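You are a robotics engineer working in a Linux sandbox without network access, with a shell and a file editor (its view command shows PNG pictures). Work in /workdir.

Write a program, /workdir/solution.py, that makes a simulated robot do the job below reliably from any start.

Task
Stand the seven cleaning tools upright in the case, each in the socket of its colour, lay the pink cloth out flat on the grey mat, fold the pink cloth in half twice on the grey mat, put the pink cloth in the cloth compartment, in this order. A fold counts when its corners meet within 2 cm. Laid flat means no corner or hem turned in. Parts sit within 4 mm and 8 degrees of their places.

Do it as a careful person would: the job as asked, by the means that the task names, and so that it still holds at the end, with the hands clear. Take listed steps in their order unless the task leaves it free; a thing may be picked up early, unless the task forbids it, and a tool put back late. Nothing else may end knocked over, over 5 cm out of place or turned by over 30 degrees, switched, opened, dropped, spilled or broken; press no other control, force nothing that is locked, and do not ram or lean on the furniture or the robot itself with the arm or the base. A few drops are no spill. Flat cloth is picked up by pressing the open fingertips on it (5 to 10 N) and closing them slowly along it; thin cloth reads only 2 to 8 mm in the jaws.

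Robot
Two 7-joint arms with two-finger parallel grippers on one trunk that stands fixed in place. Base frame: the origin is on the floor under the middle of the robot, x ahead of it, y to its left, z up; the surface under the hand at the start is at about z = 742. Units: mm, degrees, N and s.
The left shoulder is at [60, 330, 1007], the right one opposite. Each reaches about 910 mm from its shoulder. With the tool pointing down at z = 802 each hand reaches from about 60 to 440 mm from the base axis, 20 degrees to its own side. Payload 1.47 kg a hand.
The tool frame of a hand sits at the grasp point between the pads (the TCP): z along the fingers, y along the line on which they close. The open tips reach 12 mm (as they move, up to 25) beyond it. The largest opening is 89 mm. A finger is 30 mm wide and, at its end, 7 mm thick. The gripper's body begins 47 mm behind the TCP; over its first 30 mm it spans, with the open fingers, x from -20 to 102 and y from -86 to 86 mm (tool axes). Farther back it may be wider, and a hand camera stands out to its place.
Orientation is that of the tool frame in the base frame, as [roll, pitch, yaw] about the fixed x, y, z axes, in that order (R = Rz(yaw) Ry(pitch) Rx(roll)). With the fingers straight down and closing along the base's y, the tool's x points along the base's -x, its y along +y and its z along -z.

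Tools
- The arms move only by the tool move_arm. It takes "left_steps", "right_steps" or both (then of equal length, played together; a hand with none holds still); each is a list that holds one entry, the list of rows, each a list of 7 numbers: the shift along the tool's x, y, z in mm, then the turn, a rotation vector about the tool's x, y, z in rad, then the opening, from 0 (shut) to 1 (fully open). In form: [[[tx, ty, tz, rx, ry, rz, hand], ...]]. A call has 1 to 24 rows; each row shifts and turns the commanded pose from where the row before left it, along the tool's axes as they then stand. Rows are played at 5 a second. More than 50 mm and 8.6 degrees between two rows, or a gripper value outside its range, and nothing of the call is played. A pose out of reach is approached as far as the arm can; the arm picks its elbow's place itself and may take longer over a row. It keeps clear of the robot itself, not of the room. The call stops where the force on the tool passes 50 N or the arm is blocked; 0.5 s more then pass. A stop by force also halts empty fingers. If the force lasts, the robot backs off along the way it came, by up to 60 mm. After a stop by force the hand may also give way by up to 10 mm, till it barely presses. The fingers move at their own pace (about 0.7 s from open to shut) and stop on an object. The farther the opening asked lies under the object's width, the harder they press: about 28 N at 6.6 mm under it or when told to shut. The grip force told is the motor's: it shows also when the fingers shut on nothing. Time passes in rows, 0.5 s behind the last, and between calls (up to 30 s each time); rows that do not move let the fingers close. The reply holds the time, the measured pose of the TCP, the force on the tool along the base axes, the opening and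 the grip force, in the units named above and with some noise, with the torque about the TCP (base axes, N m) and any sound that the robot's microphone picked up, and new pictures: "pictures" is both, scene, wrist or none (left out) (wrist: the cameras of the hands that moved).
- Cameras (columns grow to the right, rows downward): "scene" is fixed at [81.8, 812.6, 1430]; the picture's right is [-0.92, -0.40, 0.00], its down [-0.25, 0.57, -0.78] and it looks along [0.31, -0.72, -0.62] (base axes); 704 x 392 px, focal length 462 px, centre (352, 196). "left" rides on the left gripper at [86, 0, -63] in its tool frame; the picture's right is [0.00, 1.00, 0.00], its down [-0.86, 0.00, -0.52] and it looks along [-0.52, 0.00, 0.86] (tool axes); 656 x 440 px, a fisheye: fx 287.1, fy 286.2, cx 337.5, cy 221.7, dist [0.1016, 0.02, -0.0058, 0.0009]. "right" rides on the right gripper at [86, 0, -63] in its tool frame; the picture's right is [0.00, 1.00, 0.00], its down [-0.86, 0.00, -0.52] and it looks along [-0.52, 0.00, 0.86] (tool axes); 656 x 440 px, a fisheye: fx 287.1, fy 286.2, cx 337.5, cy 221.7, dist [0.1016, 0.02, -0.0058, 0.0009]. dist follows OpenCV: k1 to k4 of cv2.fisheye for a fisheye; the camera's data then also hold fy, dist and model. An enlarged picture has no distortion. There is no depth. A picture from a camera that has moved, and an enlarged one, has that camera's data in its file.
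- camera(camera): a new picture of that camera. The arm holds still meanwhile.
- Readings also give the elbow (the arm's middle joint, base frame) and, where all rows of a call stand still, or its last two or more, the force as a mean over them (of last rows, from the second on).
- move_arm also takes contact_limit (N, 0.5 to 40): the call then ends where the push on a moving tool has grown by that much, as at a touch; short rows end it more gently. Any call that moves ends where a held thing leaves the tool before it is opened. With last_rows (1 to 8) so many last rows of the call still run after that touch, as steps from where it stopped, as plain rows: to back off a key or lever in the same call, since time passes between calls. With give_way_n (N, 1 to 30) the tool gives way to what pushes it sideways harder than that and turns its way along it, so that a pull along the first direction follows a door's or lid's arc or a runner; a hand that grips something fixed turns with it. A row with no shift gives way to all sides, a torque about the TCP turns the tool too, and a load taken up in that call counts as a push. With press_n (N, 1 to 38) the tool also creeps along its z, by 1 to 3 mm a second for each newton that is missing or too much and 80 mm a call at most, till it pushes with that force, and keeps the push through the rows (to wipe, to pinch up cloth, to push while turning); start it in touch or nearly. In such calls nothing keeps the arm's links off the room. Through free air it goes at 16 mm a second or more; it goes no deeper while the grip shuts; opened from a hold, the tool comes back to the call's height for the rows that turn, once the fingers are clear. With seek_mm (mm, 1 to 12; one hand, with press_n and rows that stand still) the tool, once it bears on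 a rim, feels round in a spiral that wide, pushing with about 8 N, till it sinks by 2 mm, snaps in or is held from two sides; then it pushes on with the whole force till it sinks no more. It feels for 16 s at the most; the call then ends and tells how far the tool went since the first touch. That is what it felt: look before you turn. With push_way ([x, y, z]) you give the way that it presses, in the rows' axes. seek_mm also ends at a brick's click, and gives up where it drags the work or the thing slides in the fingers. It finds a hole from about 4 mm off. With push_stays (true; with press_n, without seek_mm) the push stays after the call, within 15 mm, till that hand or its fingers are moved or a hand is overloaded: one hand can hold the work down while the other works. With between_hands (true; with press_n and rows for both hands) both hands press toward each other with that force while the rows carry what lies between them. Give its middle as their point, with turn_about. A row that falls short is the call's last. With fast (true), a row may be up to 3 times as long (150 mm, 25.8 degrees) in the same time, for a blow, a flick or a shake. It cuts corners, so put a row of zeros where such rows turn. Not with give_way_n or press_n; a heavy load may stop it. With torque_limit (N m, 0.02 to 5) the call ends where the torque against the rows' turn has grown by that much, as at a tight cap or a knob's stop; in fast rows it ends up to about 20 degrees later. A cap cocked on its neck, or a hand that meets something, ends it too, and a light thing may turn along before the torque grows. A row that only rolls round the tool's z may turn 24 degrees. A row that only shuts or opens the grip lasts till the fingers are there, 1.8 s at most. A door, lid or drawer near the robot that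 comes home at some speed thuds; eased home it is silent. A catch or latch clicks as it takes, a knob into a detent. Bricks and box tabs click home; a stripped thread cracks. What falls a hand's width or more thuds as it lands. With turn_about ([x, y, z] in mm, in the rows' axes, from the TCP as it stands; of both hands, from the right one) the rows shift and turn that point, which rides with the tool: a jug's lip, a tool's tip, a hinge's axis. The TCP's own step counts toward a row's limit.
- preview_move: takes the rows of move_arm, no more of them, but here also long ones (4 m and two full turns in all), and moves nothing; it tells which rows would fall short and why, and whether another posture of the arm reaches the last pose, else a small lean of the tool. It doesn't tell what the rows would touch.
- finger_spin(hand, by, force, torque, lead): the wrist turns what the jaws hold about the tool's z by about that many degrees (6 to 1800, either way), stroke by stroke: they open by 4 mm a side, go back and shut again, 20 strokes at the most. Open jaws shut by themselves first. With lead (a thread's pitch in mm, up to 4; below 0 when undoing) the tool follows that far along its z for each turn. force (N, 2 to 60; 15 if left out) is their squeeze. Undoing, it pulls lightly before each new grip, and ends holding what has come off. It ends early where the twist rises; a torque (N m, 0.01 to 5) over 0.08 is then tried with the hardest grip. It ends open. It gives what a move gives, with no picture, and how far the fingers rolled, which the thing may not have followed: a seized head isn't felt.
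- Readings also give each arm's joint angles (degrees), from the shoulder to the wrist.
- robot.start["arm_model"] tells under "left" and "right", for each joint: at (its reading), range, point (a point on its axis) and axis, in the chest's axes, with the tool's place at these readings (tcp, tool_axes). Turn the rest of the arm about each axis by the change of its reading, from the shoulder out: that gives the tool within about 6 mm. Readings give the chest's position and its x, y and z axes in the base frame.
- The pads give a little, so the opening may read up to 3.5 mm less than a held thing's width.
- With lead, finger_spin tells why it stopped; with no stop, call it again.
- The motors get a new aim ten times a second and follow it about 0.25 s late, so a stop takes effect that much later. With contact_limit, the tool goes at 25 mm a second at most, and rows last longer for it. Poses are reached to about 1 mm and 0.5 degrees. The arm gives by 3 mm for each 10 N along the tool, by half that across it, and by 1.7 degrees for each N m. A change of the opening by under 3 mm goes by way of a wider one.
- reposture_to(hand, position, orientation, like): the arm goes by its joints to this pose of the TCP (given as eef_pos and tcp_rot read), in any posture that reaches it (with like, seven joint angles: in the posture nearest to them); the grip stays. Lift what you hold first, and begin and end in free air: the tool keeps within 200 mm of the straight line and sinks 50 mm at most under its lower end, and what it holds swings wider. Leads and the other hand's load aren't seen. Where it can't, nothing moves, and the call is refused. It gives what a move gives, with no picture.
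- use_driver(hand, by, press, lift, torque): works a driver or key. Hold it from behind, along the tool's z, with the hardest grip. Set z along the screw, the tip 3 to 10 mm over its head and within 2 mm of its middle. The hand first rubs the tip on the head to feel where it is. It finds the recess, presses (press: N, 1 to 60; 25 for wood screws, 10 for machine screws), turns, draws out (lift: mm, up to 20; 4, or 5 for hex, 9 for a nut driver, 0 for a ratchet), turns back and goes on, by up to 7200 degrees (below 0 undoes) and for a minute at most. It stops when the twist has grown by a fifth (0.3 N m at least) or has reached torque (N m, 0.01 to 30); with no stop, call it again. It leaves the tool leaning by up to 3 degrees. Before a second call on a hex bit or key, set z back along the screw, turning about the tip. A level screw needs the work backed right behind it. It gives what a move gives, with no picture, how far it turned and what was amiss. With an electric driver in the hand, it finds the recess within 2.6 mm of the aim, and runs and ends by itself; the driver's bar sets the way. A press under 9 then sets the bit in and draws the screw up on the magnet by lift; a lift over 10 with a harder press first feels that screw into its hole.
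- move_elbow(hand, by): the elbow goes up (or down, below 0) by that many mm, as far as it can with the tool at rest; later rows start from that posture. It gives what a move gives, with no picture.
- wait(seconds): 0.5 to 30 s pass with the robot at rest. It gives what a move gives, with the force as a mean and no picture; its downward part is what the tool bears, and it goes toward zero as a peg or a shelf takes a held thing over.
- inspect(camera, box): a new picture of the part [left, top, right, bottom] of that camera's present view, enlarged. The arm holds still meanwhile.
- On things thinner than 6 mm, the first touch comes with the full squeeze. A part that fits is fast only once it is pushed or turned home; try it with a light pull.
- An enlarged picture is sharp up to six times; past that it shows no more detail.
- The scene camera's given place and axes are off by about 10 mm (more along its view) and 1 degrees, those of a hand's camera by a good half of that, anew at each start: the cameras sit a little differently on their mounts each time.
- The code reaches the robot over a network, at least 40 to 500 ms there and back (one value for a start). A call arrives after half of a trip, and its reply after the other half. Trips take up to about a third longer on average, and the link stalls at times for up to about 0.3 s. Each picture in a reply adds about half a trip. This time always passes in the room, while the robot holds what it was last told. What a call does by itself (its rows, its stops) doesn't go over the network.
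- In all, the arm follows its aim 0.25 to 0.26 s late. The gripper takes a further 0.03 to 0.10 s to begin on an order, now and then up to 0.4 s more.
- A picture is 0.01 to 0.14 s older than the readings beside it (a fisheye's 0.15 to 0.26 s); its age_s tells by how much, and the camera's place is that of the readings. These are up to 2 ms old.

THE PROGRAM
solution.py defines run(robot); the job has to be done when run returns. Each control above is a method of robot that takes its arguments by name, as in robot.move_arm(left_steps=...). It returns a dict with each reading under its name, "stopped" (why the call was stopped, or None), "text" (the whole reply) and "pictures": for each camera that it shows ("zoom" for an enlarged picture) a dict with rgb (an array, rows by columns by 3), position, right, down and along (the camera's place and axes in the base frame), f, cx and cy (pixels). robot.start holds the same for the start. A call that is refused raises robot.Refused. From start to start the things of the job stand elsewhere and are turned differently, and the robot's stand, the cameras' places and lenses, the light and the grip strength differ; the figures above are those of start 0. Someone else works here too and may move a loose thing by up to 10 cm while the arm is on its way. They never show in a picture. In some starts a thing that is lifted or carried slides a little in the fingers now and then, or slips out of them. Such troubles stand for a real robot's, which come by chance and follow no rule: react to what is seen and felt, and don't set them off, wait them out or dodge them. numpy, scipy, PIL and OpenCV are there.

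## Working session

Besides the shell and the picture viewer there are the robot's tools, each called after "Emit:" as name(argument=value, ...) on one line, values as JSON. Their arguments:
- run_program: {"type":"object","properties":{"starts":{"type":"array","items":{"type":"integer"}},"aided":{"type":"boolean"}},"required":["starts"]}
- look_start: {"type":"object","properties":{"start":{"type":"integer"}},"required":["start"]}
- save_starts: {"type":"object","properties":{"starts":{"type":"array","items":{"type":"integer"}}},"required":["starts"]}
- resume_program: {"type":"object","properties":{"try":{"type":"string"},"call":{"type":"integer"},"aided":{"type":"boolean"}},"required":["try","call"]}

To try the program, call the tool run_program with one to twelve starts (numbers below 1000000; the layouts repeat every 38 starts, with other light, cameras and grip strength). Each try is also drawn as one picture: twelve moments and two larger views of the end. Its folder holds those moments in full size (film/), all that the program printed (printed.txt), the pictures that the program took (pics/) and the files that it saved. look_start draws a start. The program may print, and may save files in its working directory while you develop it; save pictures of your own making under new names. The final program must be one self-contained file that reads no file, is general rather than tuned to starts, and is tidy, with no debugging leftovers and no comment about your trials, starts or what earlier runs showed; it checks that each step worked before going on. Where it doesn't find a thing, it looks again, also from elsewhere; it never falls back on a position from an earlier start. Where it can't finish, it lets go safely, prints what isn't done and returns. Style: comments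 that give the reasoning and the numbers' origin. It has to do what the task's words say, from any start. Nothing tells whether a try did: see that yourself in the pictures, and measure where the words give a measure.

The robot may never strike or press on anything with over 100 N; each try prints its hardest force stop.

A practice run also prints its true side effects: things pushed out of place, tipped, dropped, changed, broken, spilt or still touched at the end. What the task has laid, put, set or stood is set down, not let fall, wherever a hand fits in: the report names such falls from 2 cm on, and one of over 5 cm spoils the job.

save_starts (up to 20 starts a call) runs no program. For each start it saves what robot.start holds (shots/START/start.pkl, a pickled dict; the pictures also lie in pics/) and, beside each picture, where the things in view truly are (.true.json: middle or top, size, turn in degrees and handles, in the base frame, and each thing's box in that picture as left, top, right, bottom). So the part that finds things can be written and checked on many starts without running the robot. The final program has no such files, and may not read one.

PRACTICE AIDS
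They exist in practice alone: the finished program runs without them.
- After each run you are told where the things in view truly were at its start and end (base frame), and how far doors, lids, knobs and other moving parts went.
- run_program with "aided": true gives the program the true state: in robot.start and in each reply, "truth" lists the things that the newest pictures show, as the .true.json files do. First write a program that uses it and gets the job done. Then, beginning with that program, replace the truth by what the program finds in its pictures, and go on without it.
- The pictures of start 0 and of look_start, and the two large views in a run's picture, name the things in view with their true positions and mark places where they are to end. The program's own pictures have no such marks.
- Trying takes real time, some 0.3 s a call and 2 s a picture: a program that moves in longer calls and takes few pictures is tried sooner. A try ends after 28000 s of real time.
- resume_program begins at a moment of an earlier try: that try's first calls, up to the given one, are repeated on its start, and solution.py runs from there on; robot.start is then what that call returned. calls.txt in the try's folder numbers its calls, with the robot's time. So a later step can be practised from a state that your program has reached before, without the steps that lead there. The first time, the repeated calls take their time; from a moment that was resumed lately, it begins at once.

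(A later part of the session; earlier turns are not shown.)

```bash
cd /workdir && cat src/35_site.py src/40_tools.py
```

```text
# ------------------------------------------------------------------------------------------
# What stands where, and how much room a hand has among it
# ------------------------------------------------------------------------------------------
def finger_reach(gap):
    """How far the fingertips lie beyond the TCP; they swing back as they open."""
    return float(np.interp(gap, [0, 15, 30, 45, 60, 75, 89], [24.3, 25.2, 24.9, 23.4, 21, 17.2, 12.3]))


def corner_drop(tilt):
    """How far a fingertip's corner lies under its middle when the hand is tilted edgeways."""
    return 15 * abs(np.sin(np.radians(tilt)))


@lru_cache
def hand_points(hand, gap):
    """Points on the outside of the hand, in the tool's axes, from boxes round its parts."""
    pad, end, knuckle = gap / 2, finger_reach(gap), 52 + 0.38 * gap
    finger = [(-15, 15, pad, pad + 7, end - 15, end), (-15, 15, pad, pad + 13, end - 52, end - 15),
              (-9, 9, pad, pad + 23, end - 52, end - 28), (-10, 10, pad, (pad + 23 + knuckle) / 2, end - 60, end - 45),
              (-10, 10, pad, knuckle, end - 85, end - 58)]
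    boxes = [(box, 5) for box in finger] + [((a, b, -d, -c, e, f), 5) for a, b, c, d, e, f in finger]
    x, y, z = hand.camera_at
    boxes += [((-27, 27, -52, 52, -90, -47), 9), ((-56, 45, -50, 50, -290, -75), 20),
              ((x - 14, x + 28, y - 15, y + 15, z - 34, z + 10), 9), ((30, x, -6, 6, -115, z - 15), 12)]
    points = []
    for box, pitch in boxes:
        low, high = np.array(box[::2], float), np.array(box[1::2], float)
        lines = [np.linspace(a, b, int((b - a) / pitch) + 2) for a, b in zip(low, high)]
        solid = np.stack(np.meshgrid(*lines), axis=-1).reshape(-1, 3)
        points.append(solid[np.any((solid == low) | (solid == high), axis=1)])
    return np.concatenate(points)


class Site:
    """The latest knowledge of the table."""

    def __init__(self, rig):
        self.rig = rig
        self.case = self.mat = None
        self.tools = {}

    def socket(self, kind):
        """The tool as it is to stand."""
        return Tool(kind, at_height(self.case.to_base(kind.socket), CASE_FLOOR), UP)

    def packed(self, kind):
        tool = self.tools.get(kind)
        return tool is not None and tool.upright and length(tool.foot - self.socket(kind).foot) < 4

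    def on_table(self, points, margin=0.0):
        local = self.mat.to_local(points)
        return np.all((local > TABLE_FROM_MAT[0] + margin) & (local < TABLE_FROM_MAT[1] - margin), axis=-1)

    def ground(self, points):
        """The height of what a thing would rest on at these places."""
        def within(local, size):
            return np.all(np.abs(local) < size / 2, axis=-1)

        in_case = self.case.to_local(points)
        return np.select([within(in_case - COMPARTMENT_AT, COMPARTMENT_SIZE), within(in_case, CASE_SIZE),
                          within(self.mat.to_local(points), MAT_SIZE)], [CASE_FLOOR, CASE_TOP, MAT_Z], TABLE_Z)

    def case_distance(self, points):
        local = self.case.to_local(points)
        hollow = np.abs(local - COMPARTMENT_AT).max(axis=1) - COMPARTMENT_SIZE / 2
        solid = outside(*(np.abs(local) - CASE_SIZE / 2).T, points[:, 2] - CASE_TOP)
        return np.maximum(solid, np.minimum(-hollow, points[:, 2] - CASE_FLOOR))

    def fixed_clearance(self, points):
        """The least distance of these points from the table, the wall and the case."""
        wall = TABLE_FROM_MAT[1, 0] - self.mat.to_local(points)[:, 0].max()
        return min(points[:, 2].min() - TABLE_Z, wall, self.case_distance(points).min())

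    def tool_clearance(self, points, ignore=None):
        return min((tool.distance(points).min() for tool in self.tools.values() if tool.kind is not ignore),
                   default=np.inf)

    def clearance(self, points):
        return min(self.fixed_clearance(points), self.tool_clearance(points))

    def travel(self, hand, goal, gap=None, load=()):
        """Up, across and down, high enough to pass everything by 15 mm, also with the points
        of a load. The way across curves round the shoulder, where the arm can't go."""
        start = hand.pose
        points = np.concatenate([hand_points(hand, max(hand.gap, gap or 0)), start.to_local(np.reshape(load, (-1, 3)))])
        for height in min(start.tcp[2], goal.tcp[2]) + np.arange(0, 190, 10):
            ends = [[hand.heading(pose.tcp), length((pose.tcp - hand.shoulder)[:2]), max(pose.tcp[2], height),
                     wrap(pose.yaw, hand.heading(pose.tcp)), *pose.lean] for pose in (start, goal)]
            path = [Pose(at_height(hand.shoulder[:2] + radius * toward(heading), z), yaw, np.array(lean))
                    for heading, radius, z, yaw, *lean in np.linspace(*ends, 31)]
            if all(self.clearance(pose.to_base(points)) > 15 for pose in path):
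                break
        self.rig.move(hand.to(path[0], stride=25))
        self.rig.move(*(hand.to(pose, gap) for pose in path[10::10]), hand.to(goal, stride=30))

    def look_down(self, hand, place, distance=400, slant=0):
        self.rig.move(hand.to(hand.view_pose(at_height(place, TABLE_Z), distance, slant), OPEN))
        self.rig.settle()
        return hand.look()

    def search(self, hand, spot, name):
        """Looks at the table from one place after another on this hand's side."""
        for x, y in ((540, 220), (680, 300), (440, 150), (600, 60), (600, 450)):
            view = self.look_down(hand, (x, 80 + y * hand.side))
            found = spot(view)
            if found:
                return found
        raise Setback(f"the {name} was not found")

    def balance_white(self, hand):
        """The table round the case is neutral, so its colour is that of the light and camera."""
        view = hand.look()
        points = at_height(self.case.middle + 230 * toward(np.arange(0, 360, 2)), TABLE_Z)
        colours = np.stack([view.sample(channel, points) for channel in cv2.split(view.picture["rgb"])], axis=1)
        colours = colours[view.shows(points) & (colours.max(axis=1) < 250)].astype(float)
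        if len(colours) > 10:
            light = colours[colours.min(axis=1) >= np.median(colours.min(axis=1))]
            hand.white = np.clip(np.median(light / light.mean(axis=1, keepdims=True), axis=0), 0.85, 1.15)

    def calibrate(self, hand, views, doubt):
        """The given camera poses are off by more than the sockets' play. Seen from several
        sides and distances, the rings fix both the camera's true mount and the case."""
        sightings = []
        for distance, slant, twist in views:
            field = socket_field(self.case)
            self.rig.move(hand.to(hand.view_pose(field.mean(axis=0), distance, slant, twist, above=8)))
            self.rig.settle()
            if not sightings:
                self.balance_white(hand)
            view = hand.look_closely(field)
            rings = ring_middles(view, self.case)
            if len(rings) >= 3:
                sightings.append((view.picture, list(rings), view.project(at_height(list(rings.values()), CASE_TOP))))
        if len(sightings) < len(views) - 1:
            raise Setback("the rings were not seen well enough to calibrate")
        mount, case, errors = fit_mount(sightings, self.case, doubt)
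        if errors.max() > 2:
            raise Setback("the views of the rings disagree")
        hand.mount = mount
        return case

    def survey(self):
        rig, left, right = self.rig, self.rig.left, self.rig.right
        rig.rest(right)
        rig.rest(left)
        self.case = self.search(left, spot_case, "case")
        self.case = self.calibrate(left, ((380, 0, 0), (280, 0, 90), (220, -20, 0), (280, 0, -90), (330, 20, -20)), 30)
        rig.rest(left)
        self.calibrate(right, ((440, 15, 0), (400, 15, 70), (340, 0, 0), (400, 15, -70)), 1)
        self.mat = self.search(right, spot_mat, "mat")
        rig.rest(right)

    def follow_case(self, view):
        """Updates the case from the rings in a picture; tells whether they were about there."""
        rings = ring_middles(view, self.case)
        while rings:
            local, seen = np.array([kind.socket for kind in rings], float), np.array(list(rings.values()))
            # One or two rings can only confirm the case's place and trim it a little.
            shift = np.clip((seen - self.case.to_base(local)).mean(axis=0), -3, 3)
            case = fit_frame(local, seen) if len(rings) > 2 else Frame(self.case.middle + shift, self.case.turn)
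            errors = length(case.to_base(local) - seen)
            if errors.max() < 0.8:
                packed = [kind for kind in KINDS if self.packed(kind)]
                self.case = case
                self.tools.update({kind: self.socket(kind) for kind in packed})
                return True
            del rings[list(rings)[np.argmax(errors)]]
        return False

    def spot_tool(self, kind, views, least=0.35):
        """The tool as it best explains these pictures: packed, standing or lying. Or None."""
        matches = [colour_match(view.rgb, kind) for view in views]

        def best_two(scores):
            """A true place looks right from two sides, even if it is hidden from others."""
            return np.tensordot([0.4, 0.6], np.sort(scores, axis=0)[-2:], 1)

        def rated(foot, axis, lowest=0.0):
            foot, axis = (array.reshape(-1, 3) for array in np.broadcast_arrays(foot, axis))
            if not len(foot):
                return 0, None
            scores = best_two([Tool(kind, foot, axis).likeness(*seen, lowest) for seen in zip(views, matches)])
            return scores.max(), Tool(kind, foot[np.argmax(scores)], axis[np.argmax(scores)])

        def coloured(points):
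            return points[best_two([view.sample(match, points) for view, match in zip(views, matches)]) > 0.5]

        places = level_grid(self.mat.to_base(TABLE_FROM_MAT.mean(axis=0)), 480, 0, 3.0).reshape(-1, 3)
        places = places[self.on_table(places, -30)]
        places[:, 2] = self.ground(places)
        level = at_height(toward(np.arange(0, 360, 12)), 0)
        low = 0.35 * kind.body      # under the label's white letters
        packed = rated(self.socket(kind).foot + level_grid(np.zeros(2), 2, 0, 2.0), UP, CASE_TOP - CASE_FLOOR)
        standing = rated(coloured(places + low * UP) - low * UP, UP)
        lying = rated(coloured(places + kind.radius * UP)[:, None] - low * level, level)
        # The more freedom a guess has, the better it has to fit.
        score, tool = max((1.5 * packed[0], self.socket(kind)), standing, (lying[0] - 0.1, lying[1]),
                          key=lambda entry: entry[0])
        return tool if score > least else None

    def find_tools(self):
        """Looks the table over until all the tools are found, from more places if need be."""
        hand, views = self.rig.left, []
        self.rig.rest(self.rig.right)
        self.rig.rest(hand)
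        for places in (((-20, 580), (-90, 430), (-20, 280), (-90, 130)), ((60, -40), (160, 250), (160, 500))):
            views += [self.look_down(hand, self.mat.to_base(place), slant=-12) for place in places]
            if not self.follow_case(min(views, key=lambda view: length(view.position[:2] - self.case.middle))):
                self.case = self.search(hand, spot_case, "case")
            found = {kind: self.spot_tool(kind, views) for kind in KINDS}
            self.tools = {kind: tool for kind, tool in found.items() if tool}
            if all(found.values()):
                return

    def check_neighbours(self, view, tool):
        """Makes sure that no other tool has been put near this one since the table was seen."""
        for kind, known in self.tools.items():
            if kind is not tool.kind and not self.packed(kind) and length(known.foot - tool.foot) < 220:
                seen = self.spot_tool(kind, [view, view], 0.7)
                if seen and seen.upright and length(seen.foot - known.foot) > 20 and refit_tool(view, seen):
                    raise Setback(f"the {kind.name} has been moved")


# ------------------------------------------------------------------------------------------
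# Packing the tools
# ------------------------------------------------------------------------------------------
SOCKET_DEPTH = CASE_TOP - CASE_FLOOR
SIDE_ROOM = 5.0     # between each open finger and the tool; neighbours stand from 18 mm away
GOOD_CLEARANCE = 4.0


@dataclass(frozen=True)
class Grip:
    """A way to hold a tool: the fingertips at a height on it, and the hand tilted from its axis
    toward the camera's side, about the line on which the fingers close."""
    hand: Hand
    kind: Kind
    tilt: float
    height: float

    @classmethod
    def for_packing(cls, hand, kind, tilt):
        """With 22 mm of the pads on the tool, as long as that leaves 5 mm over the case."""
        return cls(hand, kind, tilt, max(kind.shoulder - 22, SOCKET_DEPTH + 5 + corner_drop(tilt)))

    @property
    def gap(self):
        return 2 * (self.kind.radius + SIDE_ROOM)

    def pose(self, tool, yaw):
        """The hand's pose on the upright tool."""
        return Pose.putting(TIP, tool.at(self.height), yaw, self.tilt * toward(yaw))


class Packer:
    """Takes the tools to their sockets."""

    def __init__(self, site):
        self.site, self.rig = site, site.rig
        self.loads = {}     # for a hand that holds a tool: the tool and the hand's pose as taken

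    # -------------------------------------------------------------------------- planning
    def room(self, hand, pose, points, kind):
        """The hand's clearance at a pose on a tool, if it can get there and lift from there.
        The fingers are meant to come close to case and table, so 2 mm are enough for those."""
        if not (hand.reaches(pose) and hand.reaches(pose + 120 * UP)):
            return -np.inf
        points = pose.to_base(points)
        fixed = self.site.fixed_clearance(points)
        return min(self.site.tool_clearance(points, kind), fixed if fixed < 2 else np.inf)

    def best_yaw(self, grip, tool):
        """The clearance and yaw of the roomiest way round that an upright tool can be held."""
        points, options = hand_points(grip.hand, grip.gap), []
        for twist in range(-112, 113, 7):
            yaw = grip.hand.heading(tool.foot) + twist
            room = self.room(grip.hand, grip.pose(tool, yaw), points, tool.kind)
            options.append((min(room, 14) - abs(twist) / 60, room, yaw))
        return max(options)[1:]

    def choose_grip(self, tool):
        """The straightest grip with room and reach both at the tool and at its socket (or else
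        the roomiest), and its clearance."""
        options = []
        for tilt, hand in itertools.product((0, 10, 20, -10, 30, -20, 38, 46), self.rig.hands):
            grip = Grip.for_packing(hand, tool.kind, tilt)
            options.append((grip, min(self.best_yaw(grip, at)[0] for at in (tool, self.site.socket(tool.kind)))))
            if options[-1][1] >= GOOD_CLEARANCE:
                break
        return max(options, key=lambda option: option[1])

    def choose_order(self, kinds):
        """The usual order; but a hand that has to lean out over the near sockets to reach the
        far ones must fill those first."""
        site, known = self.site, self.site.tools

        def tightest(order):
            site.tools, rooms = dict(known), [GOOD_CLEARANCE]
            for kind in order:
                rooms += [self.choose_grip(known[kind])[1]] if known[kind].upright else []
                site.tools[kind] = site.socket(kind)
            site.tools = known
            return min(rooms)

        def lateness(kind, weight):
            return KINDS.index(kind) - weight * length(site.socket(kind).foot - self.rig.left.shoulder)

        if tightest(kinds) >= GOOD_CLEARANCE:
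            return kinds
        return max((sorted(kinds, key=lambda kind: lateness(kind, weight)) for weight in (0, 0.03, 0.1, 1)), key=tightest)

    def free_places(self, kind):
        """Places on the bare table with 40 mm of room round them, the roomiest first."""
        site = self.site
        places = level_grid(site.mat.to_base(TABLE_FROM_MAT.mean(axis=0)), 400, TABLE_Z, 40).reshape(-1, 3)
        places = places[site.on_table(places, 60) & (site.ground(places) == TABLE_Z)]
        rooms = np.array([min(site.tool_clearance(place[None], kind), site.case_distance(place[None])[0],
                              site.mat.to_local(place)[1] - MAT_SIZE[1] / 2) for place in places])
        return [places[index] for index in np.argsort(-rooms) if rooms[index] > 40 + kind.radius]

    def grips_on_lying(self, tool, leans):
        """Each (grip, pose) with room on a lying tool. The fingers lean toward its foot by one
        of the given angles, with the camera toward its top (side 1) or toward its foot (-1)."""
        kind = tool.kind
        for (side, lean), share, hand in itertools.product(leans, (0.7, 0.5), self.rig.hands):
            grip = Grip(hand, kind, side * (90 - lean), share * kind.shoulder)
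            fingers = -np.sin(np.radians(lean)) * tool.axis - np.cos(np.radians(lean)) * UP
            past_axis = (kind.radius - 3 - corner_drop(lean)) / -fingers[2]
            pose = Pose.putting(TIP, tool.at(grip.height) + past_axis * fingers,
                                bearing(side * tool.axis), -lean * tool.axis[:2])
            if self.room(hand, pose, hand_points(hand, grip.gap), kind) > 2:
                yield grip, pose

    # -------------------------------------------------------------------------- moving
    def descend(self, hand, pose, heights):
        """Comes down on a pose in stages, each of which takes out what the last one missed.
        Going on downward keeps the play in the joints to one side."""
        for height in heights:
            self.rig.move(hand.to(pose + height * UP, stride=12))

    def held(self, hand):
        tool, pose = self.loads[hand]
        return tool.carried(pose, hand.pose)

    def take(self, grip, pose):
        """Takes a tool at about that pose. Someone may have moved it, or put another beside it,
        so the hand looks again from just above and feels its way down."""
        site, rig, hand, kind = self.site, self.rig, grip.hand, grip.kind
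        rig.rest(rig.other(hand))
        expected = site.tools[kind]
        over = expected.hull()[:, 2].max() + 20 + corner_drop(length(pose.lean)) - pose.to_base(TIP)[2]
        site.travel(hand, pose + over * UP, grip.gap)
        rig.settle()
        site.check_neighbours(hand.look(), expected)
        tool = refit_tool(hand.look_closely(expected.hull(30)), expected)
        if tool is None:
            raise Setback(f"the {kind.name} is no longer where it was")
        pose = pose.moved_with(expected.frame, tool.frame)
        self.descend(hand, pose, (over - 8, over - 14))
        if rig.move(hand.to(pose, stride=4), contact_limit=4) and hand.pose.tcp[2] > pose.tcp[2] + 4:
            raise Setback(f"the fingers met something on their way to the {kind.name}")
        rig.move(hand.to(gap=2 * kind.radius - 8, rows=2), hand.to(rows=2))
        if abs(hand.gap - 2 * kind.radius) > 4:
            raise Setback(f"the {kind.name} is not between the fingers")
        self.loads[hand] = tool.carried(pose, hand.pose), hand.pose
        del site.tools[kind]

    def release(self, hand):
        tool, gap = self.held(hand), hand.gap + 2 * SIDE_ROOM
        del self.loads[hand]
        self.rig.move(hand.to(gap=gap), hand.to(rows=2))
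        self.rig.move(hand.to(hand.pose + (tool.hull()[:, 2].max() + 30 - hand.tip[2]) * UP, stride=12))

    def set_down(self, hand, pose):
        """Lowers a held tool until it bears on what is under it, and lets go."""
        self.site.travel(hand, pose + 25 * UP, load=self.held(hand).hull())
        self.rig.move(hand.to(pose + -10 * UP, stride=2), contact_limit=3)
        self.release(hand)

    def insert(self, grip):
        site, rig, hand, kind = self.site, self.rig, grip.hand, grip.kind
        yaw = self.best_yaw(grip, site.socket(kind))[1]
        site.travel(hand, grip.pose(site.socket(kind), yaw) + (SOCKET_DEPTH + 30) * UP, load=self.held(hand).hull())
        # Seen from the same place, rings and tool share the camera's errors, which so cancel.
        rig.settle()
        if not site.follow_case(hand.look_closely(socket_field(site.case))):
            raise Setback("the case is no longer where it was")
        tool = refit_held(hand.look_closely(self.held(hand).hull(20)), self.held(hand), hand.pose)
        if tool is None:
            raise Setback(f"the {kind.name} has shifted too far in the fingers")
        axis = tool.axis @ hand.pose.axes
        tilt = np.degrees(np.arctan2(axis[0], -axis[2]))
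        home = Pose.putting(hand.pose.to_local(tool.foot), site.socket(kind).foot, yaw, tilt * toward(yaw))
        self.descend(hand, home + SOCKET_DEPTH * UP, (20, 12, 6))
        rig.move(hand.to(home + -8 * UP, stride=2), contact_limit=4)
        if hand.pose.tcp[2] - home.tcp[2] > 6:      # it bears on the rim or binds
            rig.move(hand.to(rows=3), press_n=8, seek_mm=4, push_way=(-UP @ hand.pose.axes).tolist())
        log('inserted', kind.name, hand.pose.tcp - home.tcp)
        if hand.pose.tcp[2] - home.tcp[2] > SOCKET_DEPTH / 2:
            raise Setback(f"the {kind.name} did not go into its socket")
        self.release(hand)
        site.tools[kind] = site.socket(kind)

    def stand_up(self, tool):
        """Stands a fallen tool on a free place. The hand can't go level so near the table, so
        it takes the tool at a slant and makes the quarter turn through the vertical. Where
        there is no room for that, the tool is first laid where there is."""
        kind, slants = tool.kind, ((1, 28), (-1, 45))
        places = self.free_places(kind)
        for (grip, pose), place in itertools.product(self.grips_on_lying(tool, slants), places):
            room, yaw = self.best_yaw(grip, Tool(kind, place, UP))
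            if room > 3 * GOOD_CLEARANCE:
                self.take(grip, pose)
                foot = grip.hand.pose.to_local(self.held(grip.hand).foot)
                return self.set_down(grip.hand, Pose.putting(foot, place, yaw, grip.tilt * toward(yaw)))
        steep = list(itertools.product((1, -1), (0, 20, -20)))
        for (grip, pose), place, turn in itertools.product(self.grips_on_lying(tool, steep), places, range(0, 360, 45)):
            axis = at_height(toward(turn), 0)
            laid = Tool(kind, place + kind.radius * UP - kind.height / 2 * axis, axis)
            goal = pose.moved_with(tool.frame, laid.frame) + (laid.foot[2] - tool.foot[2]) * UP
            if (self.room(grip.hand, goal, hand_points(grip.hand, grip.gap), kind) > GOOD_CLEARANCE
                    and any(self.grips_on_lying(laid, slants))):
                self.take(grip, pose)
                return self.set_down(grip.hand, goal)
        raise Setback(f"there is no way to stand the {kind.name} up")

    def let_go(self):
        """Puts back what a hand still holds, and takes the hands clear."""
        for hand in self.rig.hands:
            if hand in self.loads and hand.gap > hand.asked_gap + 3:
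                self.set_down(hand, self.loads[hand][1])
            self.loads.pop(hand, None)
            if hand.tip[2] < TABLE_Z + 120:
                self.rig.move(hand.to(gap=max(hand.gap + 6, hand.asked_gap)), hand.to(hand.pose + 60 * UP, stride=12))
            self.rig.rest(hand)

    def step(self):
        """Looks the table over and packs what is loose. Tells whether all was packed already."""
        site = self.site
        site.find_tools()
        loose = [kind for kind in KINDS if kind in site.tools and not site.packed(kind)]
        if not loose and len(site.tools) < len(KINDS):
            raise Setback("not found: " + ", ".join(kind.name for kind in KINDS if kind not in site.tools))
        for kind in self.choose_order(loose):
            tool = site.tools[kind]
            if not tool.upright:
                self.stand_up(tool)
                break
            grip, room = self.choose_grip(tool)
            if room <= 0:
                raise Setback(f"there is no room to pack the {kind.name}")
            self.take(grip, grip.pose(tool, self.best_yaw(grip, tool)[1]))
            self.insert(grip)
        return not loose
```

```bash
cd /workdir && for f in w/build.sh w/dev.py w/res.py w/hooks.py w/exp11.py w/exp15.py w/exp3.py w/exp2.py w/cfg.py w/mkcfg.py w/st.sh w/cs.sh w/film.sh w/t9.py; do echo "=== $f"; cat $f | cut -c1-260; done
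```

```text
=== w/build.sh
#!/bin/bash
# build.sh            -> final solution.py ; build.sh dev [files] -> with logging hooks
cd /workdir; cat src/*.py > w/sol.py
if [ -z "$1" ]; then cp w/sol.py solution.py; else shift; cat w/sol.py w/dev.py "$@" > solution.py; fi
python3 w/names.py
(cd /tmp; python3 -c "import runpy; runpy.run_path(\"/workdir/solution.py\")")
=== w/dev.py
# ---- development hooks (not part of the final program)
import builtins, time as _time, traceback, pickle, json as _json
np.set_printoptions(precision=1, suppress=True, linewidth=250)
_log = open('log.txt', 'w'); TRUTH = {}; _N = [0]; _T0 = _time.time(); _SIM=[0]
def log(*a): builtins.print('[%d %.0fs]' % (_N[0], _SIM[0]), *[round(float(v),2) if isinstance(v,(float,np.floating)) else v for v in a], file=_log, flush=True)
def print(*a, **k): log('PRINT', *a)
class Spy:
    def __init__(s, robot):
        s._r = robot; s.Refused = robot.Refused; s.start = dict(robot.start); s._note(robot.start)
        if s.start.get('time_s') != 0.0:
            s.start = dict(s.wait(seconds=0.5)); s.start['pictures'] = {c: s.camera(camera=c)['pictures'][c] for c in ('left', 'right')}
    def _note(s, r):
        for t in r.get('truth') or []: TRUTH[t['name']] = t
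        _SIM[0] = r.get('time_s', _SIM[0])
    def __getattr__(s, name):
        def call(**kw):
            t = _time.time(); r = getattr(s._r, name)(**kw); _N[0] += 1; s._note(r)
            if name in ('move_arm', 'reposture_to', 'move_elbow'):
                hs = [h for h in ('left', 'right') if h + '_steps' in kw or kw.get('hand') == h]
                log('  .', name[-5:], len(kw.get(hs[0] + '_steps', [[]])[0]), {k: v for k, v in kw.items() if 'steps' not in k and name == 'move_arm'} or '', '%.0fr' % (_time.time() - t),
                    *['%s %s F%s%s g%.1f/%.0f J%s' % (h[0].upper(), np.array(r[h + '_eef_pos']), np.array(r[h + '_force']), ' M%s rot%s' % (np.rint(100 * np.array(r[h + '_moment']) @ Rotation.from_euler('xyz', r[h + '_tcp_rot'], degrees=True).as_matrix()).asty
            return r
        return call
def ctruth():
    t = TRUTH.get('pink cloth'); return np.array(t['own_corners']) if t else np.zeros((0, 3))
_seen = Outline.seen.__func__
def _draw(o):
    view, middle, half, z, n, C = o._dev; pitch = half / 250
    im = view.resample(view.rgb, level_grid(middle, half, z, pitch)); im = np.ascontiguousarray((255 * np.clip(im / 255,0,1) ** .75).astype('u1').transpose(1, 0, 2)[::-1, ::-1, ::-1])
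    px = lambda p: tuple(np.rint(250 - (np.array(p)[:2] - middle[:2])[::-1] / pitch).astype(int).tolist())
    for p, h in zip(o.points[::8], o.heights[::8]):
        if h > 3: cv2.circle(im, px(p), 2, (255, 100, 0) if h < 11 else (0, 0, 255), -1)
    for i, c in enumerate(C):
        p = px(view.on_level(view.project(c), z)); cv2.circle(im, p, 7, (0, 255, 255), 1); cv2.putText(im, str(i) + ('^%d' % (c[2] - 742) if c[2] > 746 else ''), (p[0] - 20, p[1] - 9), 0, .7, (0, 255, 255), 2)
    for c in o.corners:
        if c.promise > .03: cv2.circle(im, px(c.at), 2, (0, 255, 0), -1); cv2.putText(im, '%d' % (100 * c.promise), px(c.at + 25 * pitch * c.sides.sum(0)), 0, .7, (0, 255, 0), 2)
    del o.__dict__['corners']
    for p in getattr(o, '_marks', []):
        for y in (-27, 27): cv2.line(im, px(p.to_base([-15, y, 24])), px(p.to_base([15, y, 24])), (255, 255, 255), 2)
    cv2.imwrite('%s%04d.png' % ('o' if half > 150 else 'c', n), im)
def _seen2(cls, view, middle, half, z=MAT_Z):
    o = _seen(cls, view, middle, half, z)
    if half > 400 or o is None: return o
    o._dev = view, middle, half, z, _N[0], ctruth(); _draw(o)
    pickle.dump(dict(pic={k: v for k, v in view.picture.items() if k != 'rgb'}, png=cv2.imencode('.png', view.picture['rgb'])[1], position=view.position, axes=view.axes, middle=middle, half=half, z=z, truth=ctruth(), open=TRUTH.get('pink cloth', {}).get('lies_
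    if half > 150: log('outline area', o.share, 'open', TRUTH.get('pink cloth', {}).get('lies_open'), 'top', TRUTH.get('pink cloth', {}).get('top_z'), 'truth', ctruth().astype(int).tolist())
    return o
Outline.seen = classmethod(_seen2)
_fit_mount = fit_mount
def fit_mount(s, c, d):
    r = _fit_mount(s, c, d); log('mount', np.round(r[0], 2).tolist(), r[1].middle, r[1].turn, 'err', np.round(r[2], 2).tolist(), [len(x[1]) for x in s]); return r
def _hook(obj, name, after):
    f = getattr(obj, name) if not isinstance(obj, dict) else obj[name]
    def g(*a, **k):
        r = f(*a, **k); after(r, *a, **k); return r
    if isinstance(obj, dict): obj[name] = g
    else: setattr(obj, name, g)
def terr(t): return None if t is None else str((t.at(t.kind.height / 2) - TRUTH[t.kind.name]["centre"]) if t.kind.name in TRUTH else t.foot) + ("" if t.upright else "LYING" + str(t.axis))
_hook(Site, 'spot_tool', lambda r, s, k, v, *a: a or log('  spot', k.name, len(v), terr(r)))
_hook(Site, 'follow_case', lambda r, s, v: log('  case', r, len(ring_middles(v, s.case)), s.case.middle, s.case.turn))
_hook(globals(), 'refit_tool', lambda r, v, t: log('  refit', t.kind.name, r and r.foot - t.foot, terr(r)))
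_hook(globals(), 'refit_held', lambda r, v, t, p: log('  held', t.kind.name, r and (r.foot - t.foot) @ p.axes))
_hook(Packer, 'choose_grip', lambda g, s, t: None)

def _pre(obj, name, before):
    f = getattr(obj, name)
    def g(*a, **k): before(*a, **k); return f(*a, **k)
    setattr(obj, name, g)
_pre(Packer, 'take', lambda s, g, p: log('grip', g.kind.name, g.hand.name[0], g.tilt))
def shot(v, tag='t'): cv2.imwrite('%s%04d.png' % (tag, _N[0]), np.asarray(v.picture['rgb'])[..., ::-1])
def tipshot(hand): hand.rig.settle(); shot(hand.look_closely(hand.pose.to_base(TIP + np.array([[0, -55, -30], [30, 75, 45]]))))
def sceneshot(site, pts):
    rig=site.rig
    if not hasattr(site,'sv'): site.sv=View(rig.robot.camera(camera='scene')['pictures']['scene'],np.zeros(6))
    p=np.clip(site.sv.project(pts),0,site.sv.size-1); shot(View(rig.robot.inspect(camera='scene',box=[int(v) for v in (*p.min(0),*p.max(0))])['pictures']['zoom'],np.zeros(6)),'s')
def _after_pinch(r, s, poses, *a, **k):
    for h in poses:
        tipshot(h); log('pinched', h.name[0], h.gap, 'corner', min((h.pose.to_local(c) - TIP for c in ctruth()), key=length, default=None))
def _mark(s, hold, o, *a):
    o._marks = list(hold.poses.values()); _draw(o)
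def cspread():
    C = ctruth(); return sorted(int(length(a - b)) for a, b in itertools.combinations(C, 2) if length(a - b) < 120), (C[:, 2] - 742).tolist()
_hook(Handler, 'gather', _after_pinch)
_pre(Handler, 'hover', _mark)
_hook(Outline, 'measure_heights', lambda r, o, *a: _draw(o))
_hook(Handler, 'stretch', lambda r, s, h, *a: log('taut', *[length(np.subtract(*(p.to_base(TIP) for p in x.poses.values()))) for x in (h, r)]))
def stage(site, name, hands=None, pic=False):
    rig = site.rig; hands = hands or rig.hands
    if pic:
        T = np.array([h.tip for h in hands]); sceneshot(site, np.r_[T + [120, 120, 20], T - [120, 120, -20], at_height(T + [120, 120, 0], 742), at_height(T - [120, 120, 0], 742)])
    else: rig.robot.camera(camera='scene')
    C = ctruth(); log('STAGE', name, cspread()[0], 'top', TRUTH['pink cloth']['top_z'] - 742, *[h.name[0] + str(length(C - h.tip).astype(int)) for h in hands], (C - [0, 0, 742]).astype(int).tolist())
=== w/res.py
def resumed(robot, mounts, mat, case):
    rig=Rig(Spy(robot)); site=Site(rig)
    for h,m in zip(rig.hands,mounts): h.mount=np.array(m)
    site.mat=Frame(np.array(mat,float),0); site.case=Frame(np.array(case[:2],float),case[2]); site.tools={k:site.socket(k) for k in KINDS}
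    rig.robot.camera(camera='scene'); site.tools.update({k:Tool(k,at_height(TRUTH[k.name]['centre'],TRUTH[k.name]['foot_top_z'][0]),UP) for k in KINDS if k.name in TRUTH})
    return site
=== w/hooks.py
def keep(v,h,tag='p'):
    pickle.dump(dict(pic={k: x for k, x in v.picture.items() if k != 'rgb'}, png=cv2.imencode('.png', v.picture['rgb'])[1], position=v.position, axes=v.axes, tip=h.tip, yaw=h.pose.yaw, truth=ctruth()), open(tag+'%04d.pkl' % _N[0], 'wb')); shot(v,tag)
_LAST=[None]
_hook(Hand,'look',lambda v,h:_LAST.__setitem__(0,v)); _hook(Hand,'look_closely',lambda v,h,p:_LAST.__setitem__(0,v))
_hook(Folder,'off_middle',lambda r,s,h,f:keep(_LAST[0],h))
_hook(Folder,'edge_under',lambda r,s,h,f:(keep(_LAST[0],h,'e'),log('edge',r[::4],f.to_local(ctruth()).astype(int).tolist())))
_pre(Handler,'lay',lambda s,hold,g,path:path is STRIP_PATH or (s.rig.settle(),stage(s.site,'hang',list(hold.poses),True)))
_hook(Handler,'lay',lambda r,s,hold,g,path:path in (FOLD_PATH,PACKET_PATH) and stage(s.site,'laid',list(hold.poses)))
=== w/exp11.py
def run(robot):
    site=resumed(robot,*CFG); f=Folder(site); rig=site.rig
    try:
        o=f.look(); log('FLAT',ctruth().tolist(),o.sides)
        f.fold_once(o); o=f.look(); log('ONCE',cspread(),o.sides,o.missing)
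        f.fold_again(o); o=f.look(); log('TWICE',cspread(),o.sides,o.missing,ctruth().tolist())
        f.stow(o); o=f.look_in_case(); log('STOWED',cspread(),o.sides,o.missing,site.case.to_local(o.quad)-COMPARTMENT_AT,ctruth().tolist())
    except Exception:
        log(traceback.format_exc())
=== w/exp15.py
def tipshot(h): pass
def run(robot):
    site=resumed(robot,*CFG); f=Folder(site); rig=site.rig
    try:
        o=f.look()
        if o.share>.8: f.fold_once(o); o=f.look()
        log('ONCE',cspread(),o.sides,o.missing); f.trail=bearing(ctruth().mean(0)[:2]-o.middle)
        f.fold_again(o); o=f.look(); log('TWICE',cspread(),o.sides,o.missing,ctruth().tolist())
    except Exception:
        log(traceback.format_exc())
=== w/exp3.py
import sys
def _hang(s, hold, goal, path):
    T=np.array([h.tip for h in hold.poses]); sceneshot(s.site, np.r_[T+[90,90,40],T-[90,90,-40],at_height(T+[90,90,0],742),at_height(T-[90,90,0],742)])
_pre(Handler,'lay',_hang)
_pre(Folder,'unpinch',lambda s,hold,goal:[tipshot(h) for h in hold.poses])
def _limit(s,*a):
    if _SIM[0]>LIMIT: raise TimeoutError
_pre(Folder,'open_up',_limit); _pre(Folder,'draw_out',_limit); _pre(Folder,'lay_by_end',_limit)
def run(robot):
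    rig=Rig(Spy(robot)); site=Site(rig); L,R=rig.hands
    try:
        site.survey(); f=Folder(site); log('MAT',site.mat.middle,site.mat.turn)
        for i in range(2):
            try:
                o=f.spread(); log('FLAT',cspread())
                t=f.fold_once(o); o=f.look(heights=False); log('ONCE',cspread(),o.sides,o.missing)
                t=f.fold_again(o,t); o=f.look(heights=False); log('TWICE',cspread(),o.sides,o.missing); break
            except Setback as e:
                log('SETBACK',e); f.let_go()
    except TimeoutError: log('TIME')
    except Exception:
        log(traceback.format_exc()); rig.robot.wait(seconds=1); rig.robot.camera(camera='scene')
LIMIT=260
=== w/exp2.py
def run(robot):
    rig=Rig(Spy(robot)); site=Site(rig); L,R=rig.hands
    try:
        site.survey(); p=Packer(site)
        if DROP:
            site.find_tools(); rng=np.random.default_rng(int(site.case.middle[0]))
            for k in rng.choice(KINDS,2,replace=False):
                g,_=p.choose_grip(site.tools[k]); p.take(g,g.pose(site.tools[k],p.best_yaw(g,site.tools[k])[1])); h=g.hand; q=h.pose
                rig.move(h.to(q+120*UP),h.to(Pose(at_height(q.tcp[:2]*.6+.4*site.case.middle,q.tcp[2]+120),q.yaw,(10,10)))); rig.move(h.to(h.pose+-50*UP)); rig.move(h.to(gap=50,rows=5)); p.loads.clear(); p.let_go(); site.find_tools()
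        for i in range(10):
            try:
                if p.step(): log('DONE'); break
            except Setback as e:
                log('SETBACK',e); p.let_go()
        p.let_go()
    except Exception:
        log(traceback.format_exc()); rig.robot.wait(seconds=2); rig.robot.camera(camera='left'); rig.robot.camera(camera='scene')
=== w/cfg.py
CFG=([[4.54, 6.58, 8.82, -0.1, 0.39, -0.55], [1.63, 9.32, -6.6, 0.14, 0.82, -0.37]], [560.0, -155.0], [618.0, 244.0, -94.0])
=== w/mkcfg.py
"""mkcfg.py RUN_startS -> w/cfg.py with the mounts, mat and case of that run (for resume experiments)"""
import sys,re; sys.path.insert(0,'/workdir/w'); from tab import truth
r=sys.argv[1]; T=truth(int(r.split('start')[1])%38); C=T['black kit case']
m=[eval(x) for x in re.findall(r'\] mount (\[[^]]*\])',open(f'/workdir/runs/{r}/log.txt').read())][:2]
open('/workdir/w/cfg.py','w').write('CFG=%r\n'%((m,T.get('grey mat',{'top':[660,-255]})['top'][:2],C['centre'][:2]+[C['yaw']]),))
=== w/st.sh
#!/bin/bash
cd /workdir; date; grep -E "STAGE|ONCE|TWICE|FLAT|STOW|fold|Trace|Error|Setback|Slipped${2:+|$2}" runs/$1*/log.txt | sed -E 's/J\[[^]]*\]//g; s/np.float64//g; s/([0-9]\.[0-9])[0-9]+/\1/g; s/\.0([],])/\1/g; s/ +/ /g; s/, /,/g; s/\[ /[/g' | cut -c1-230
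=== w/cs.sh
#!/bin/bash
cd /workdir; W=${W:-220} w/sum.sh $1 "$2" | sed -E 's/nearest corner \(tool axes from tip\)//g; s/np.float64//g; s/array//g; s/([0-9]\.[0-9]{2})[0-9]+/\1/g; s/\.0([],])/\1/g; s/ +/ /g; s/ [0-9]+s\]/]/g; s/\[ /[/g; s/ \]/]/g; s/left/L/g; s/right/R/g; s/, /,/g'
=== w/film.sh
#!/bin/bash
# film.sh cols width kinds runglob... -> w/a.png of saved o/c/t pictures in order
cd /workdir; c=$1; w=$2; k=$3; shift 3; python3 w/mont.py $c $w $(for r in "$@"; do for d in runs/$r; do ls $d/[$k]0*.png | awk -F/ '{print substr($NF,2) " " $0}' | sort | cut -d' ' -f2 | tail -${T:-999}; done; done)
=== w/t9.py
from t8 import *
import sol
def go(s,anchor=None):
    site=dry(s); f=Folder(site); M=site.mat.to_base; out=[]; rig=site.rig
    sol.log=lambda *a: out.append(' '.join('%.0f'%v if isinstance(v,float) else str(np.round(v).astype(int)) if isinstance(v,(list,np.ndarray)) else str(v) for v in a)) if a[0][:4] in ('fold','stow','anch') else None
    sol.Outline.still_in=lambda *a: True; sol.Hand.look=sol.Hand.look_closely=lambda *a: None
    f.off_middle=lambda h,o:np.zeros(2); f.edge_under=lambda *a: 2.
    G=[]; lay=f.lay
    def lay2(h,g,p): G.append(g); out.append('@%s/%d'%(np.round(g.middle-site.mat.middle).astype(int),wrap(g.turn))); lay(h,g,p); out.append(str([int(length(x.pose.lean)) for x in h.poses]))
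    f.lay=lay2
    def seen(*a): out.append('clr%d'%arm_clearance({h:h.pose for h in rig.hands},89)); return poly(G[-1].to_base([(60,-70),(150,-80),(230,0),(150,80),(60,70)]))
    sol.Outline.seen=seen
    def look(hand,**k):
        A=G[-1].to_local(rig.other(hand).tip); m=np.array([1,np.sign(A[1])]); A=A*m+(20,15); B=A+250*toward(-45); P=np.array([B,A,B+200*toward(-135)])*m
        out.append('clr%d'%arm_clearance({h:h.pose for h in rig.hands},89)); return poly(G[-1].to_base(P[::int(m[1])]))
    f.look=look
    t=time.time(); T=truth(s)['pink cloth']; c=np.array(T['own_corners'][3][:2]); b=bearing(np.array(T['centre'][:2])-c)
    def step(fn):
        try: fn()
        except Setback as e: out.append('SETBACK %s'%e); f.let_go()
        rig.rest(rig.left); out.append('|')
    step(lambda:f.open_up(poly(np.array([c,c+75*toward(b-45)]+[c+105*toward(b)+75*toward(b+a) for a in range(-110,111,10)]+[c+75*toward(b+45)]))))
    if len(G)<3: out.append('FEW'); G.append(Frame(M((40,0)),180))
    step(lambda:f.lay_by_end(poly(G[-1].to_base([(185,-135),(185,135),(-10,135),(-60,0),(-10,-135)]))) or out.append('NOEND'))
    step(lambda:f.fold_once(poly(G[-1].to_base(SHEET))))
    step(lambda:f.fold_again(poly(G[-1].to_base(OBLONG))))
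    step(lambda:f.stow(poly(G[-1].to_base(PACKET))))
    print(s,site.mat.middle,' '.join(out).replace('  ',' ').replace('[ ','['),'sim %d cpu %d'%(rig.robot.n,time.time()-t))
for s in map(int,sys.argv[1:]): go(s)
```

```bash
cd /workdir && cat w/crop.py w/sub.py; ls runs/055*/ | head -50; ls runs/0{48,49,50,51,52,53,54,55}*/e0*.pkl; W=200 w/st.sh 055 'even|pinched|bare|edge|stow'
```

```text
"""crop.py out half pkl:corner ... close-ups round true corners"""
import sys,pickle,cv2,numpy as np; sys.path.insert(0,'/workdir/w')
from sol import *
def load(f):
    d=pickle.load(open(f,'rb')); p=dict(d['pic'],rgb=cv2.imdecode(d['png'],1)); v=View(p,np.zeros(6)); v.position=d['position']; v.axes=d['axes']; return v,d
if __name__=='__main__':
    ims=[]
    for s in sys.argv[1:]:
        v,d=load('runs/'+s+'.pkl')
        for c in d['truth']:
            im=v.resample(v.rgb,level_grid(c,45,c[2],0.36)); im=np.ascontiguousarray((255*(im/255)**.7).astype('u1').transpose(1,0,2)[::-1,::-1,::-1]); cv2.circle(im,(125,125),3,(0,255,255),1); cv2.putText(im,'%s z%d'%(s[9:],c[2]),(2,14),0,.45,(0,255,255)); ims.append(im)
    while len(ims)%8: ims.append(ims[0]*0)
    cv2.imwrite('w/a.png',np.vstack([np.hstack(ims[i:i+8]) for i in range(0,len(ims),8)]))
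def sub(p,a,b):
    p='/workdir/'+p; s=open(p).read(); assert s.count(a)==1,(s.count(a),a); open(p,'w').write(s.replace(a,b))
def between(p,a,b,new):
    p='/workdir/'+p; s=open(p).read(); i=s.index(a); j=s.index(b,i) if b else len(s); open(p,'w').write(s[:i]+new+s[j:])
calls.txt
e0046.pkl
e0046.png
e0051.pkl
e0051.png
e0054.pkl
e0054.png
film
film.png
log.txt
o0008.pkl
o0008.png
o0038.pkl
o0038.png
o0079.pkl
o0079.png
p0021.pkl
p0021.png
p0022.pkl
p0022.png
p0061.pkl
p0061.png
p0062.pkl
p0062.png
pics
printed.txt
s0026.png
s0066.png
solution.py
runs/048_start7/e0069.pkl
runs/048_start7/e0072.pkl
runs/048_start7/e0075.pkl
runs/048_start7/e0078.pkl
runs/054_start7/e0016.pkl
runs/054_start7/e0021.pkl
runs/054_start7/e0024.pkl
runs/055_start7/e0046.pkl
runs/055_start7/e0051.pkl
runs/055_start7/e0054.pkl
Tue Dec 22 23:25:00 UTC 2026
[8 279s] fold1 184.7 240.0 [(12.0),(12.0)]
[19 314s] pinched l 3.1 corner [-30.3 108.4 21.4]
[19 314s] pinched r 2.7 corner [28.5 105.6 21.2]
[22 316s] even? [0.2 0. ] [5.5 0.5]
[26 323s] STAGE hang [16,20] top 150.0 r[128 274 278 115] l[277 115 116 278] [[597,-353,14],[381,-199,30],[370,-211,26],[598,-367,29]]
[29 332s] STAGE laid [6,14] top 25.0 r[124 282 276 112] l[279 118 113 278] [[638,-284,1],[404,-137,1],[410,-136,4],[649,-275,2]]
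[38 348s] ONCE ([7,14],[1,1,4,1]) [143.7 277.8 125.4 282.6] [7.6 0.2 3.9 6.6]
[38 348s] fold2 -211.2 -180.0 [(11.9),(20.0)]
[46 365s] edge [0 0 0 -1 -1 -1 -1 -1 -1] [[5,-135],[7,141],[12,137],[20,-139]]
[51 373s] edge [-1 -1 -1 -1 -1 -1 -1 -1 -1] [[5,-135],[7,141],[12,137],[20,-139]]
[54 377s] edge [11 0 -1 -2 -2 -2 0 0 1] [[-3,-124],[4,135],[8,131],[11,-130]]
[54 377s] bare -1.0 12.0
[59 389s] pinched l 7.6 corner [-94.5 117.2 45.8]
[59 389s] pinched r 2.4 corner [33.1 -106.2 22.1]
[62 390s] even? [-1.3 0.8] [-2.4 1.4]
[66 398s] STAGE hang [9,9,16,20,26,27] top 155.0 l[166 164 159 156] r[117 120 118 116] [[366,-207,30],[369,-199,25],[362,-192,26],[388,-191,28]]
[70 408s] STAGE laid [4,9,15,15,18,20] top 34.0 l[163 168 165 154] r[112 125 122 105] [[473,-205,5],[459,-199,1],[461,-196,3],[479,-198,2]]
[79 425s] TWICE ([5,10,15,16,19,20],[5,1,4,2]) [138.2 139.3 141.1 140.4] [8.2 1.9 4.4 1.8] [[473,-206,747],[459,-200,743],[460,-196,746],[479,-198,744]]ls: cannot access 'runs/049*/e0*.pkl': No such file or directory
ls: cannot access 'runs/050*/e0*.pkl': No such file or directory
ls: cannot access 'runs/051*/e0*.pkl': No such file or directory
ls: cannot access 'runs/052*/e0*.pkl': No such file or directory
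ls: cannot access 'runs/053*/e0*.pkl': No such file or directory
```

```bash
cd /workdir && python3 w/mont.py 4 400 runs/048_start7/e0069.png runs/048_start7/e0072.png runs/048_start7/e0075.png runs/048_start7/e0078.png runs/054_start7/e0016.png runs/054_start7/e0021.png runs/055_start7/e0046.png runs/055_start7/e0051.png
```

```text
(no output)
```

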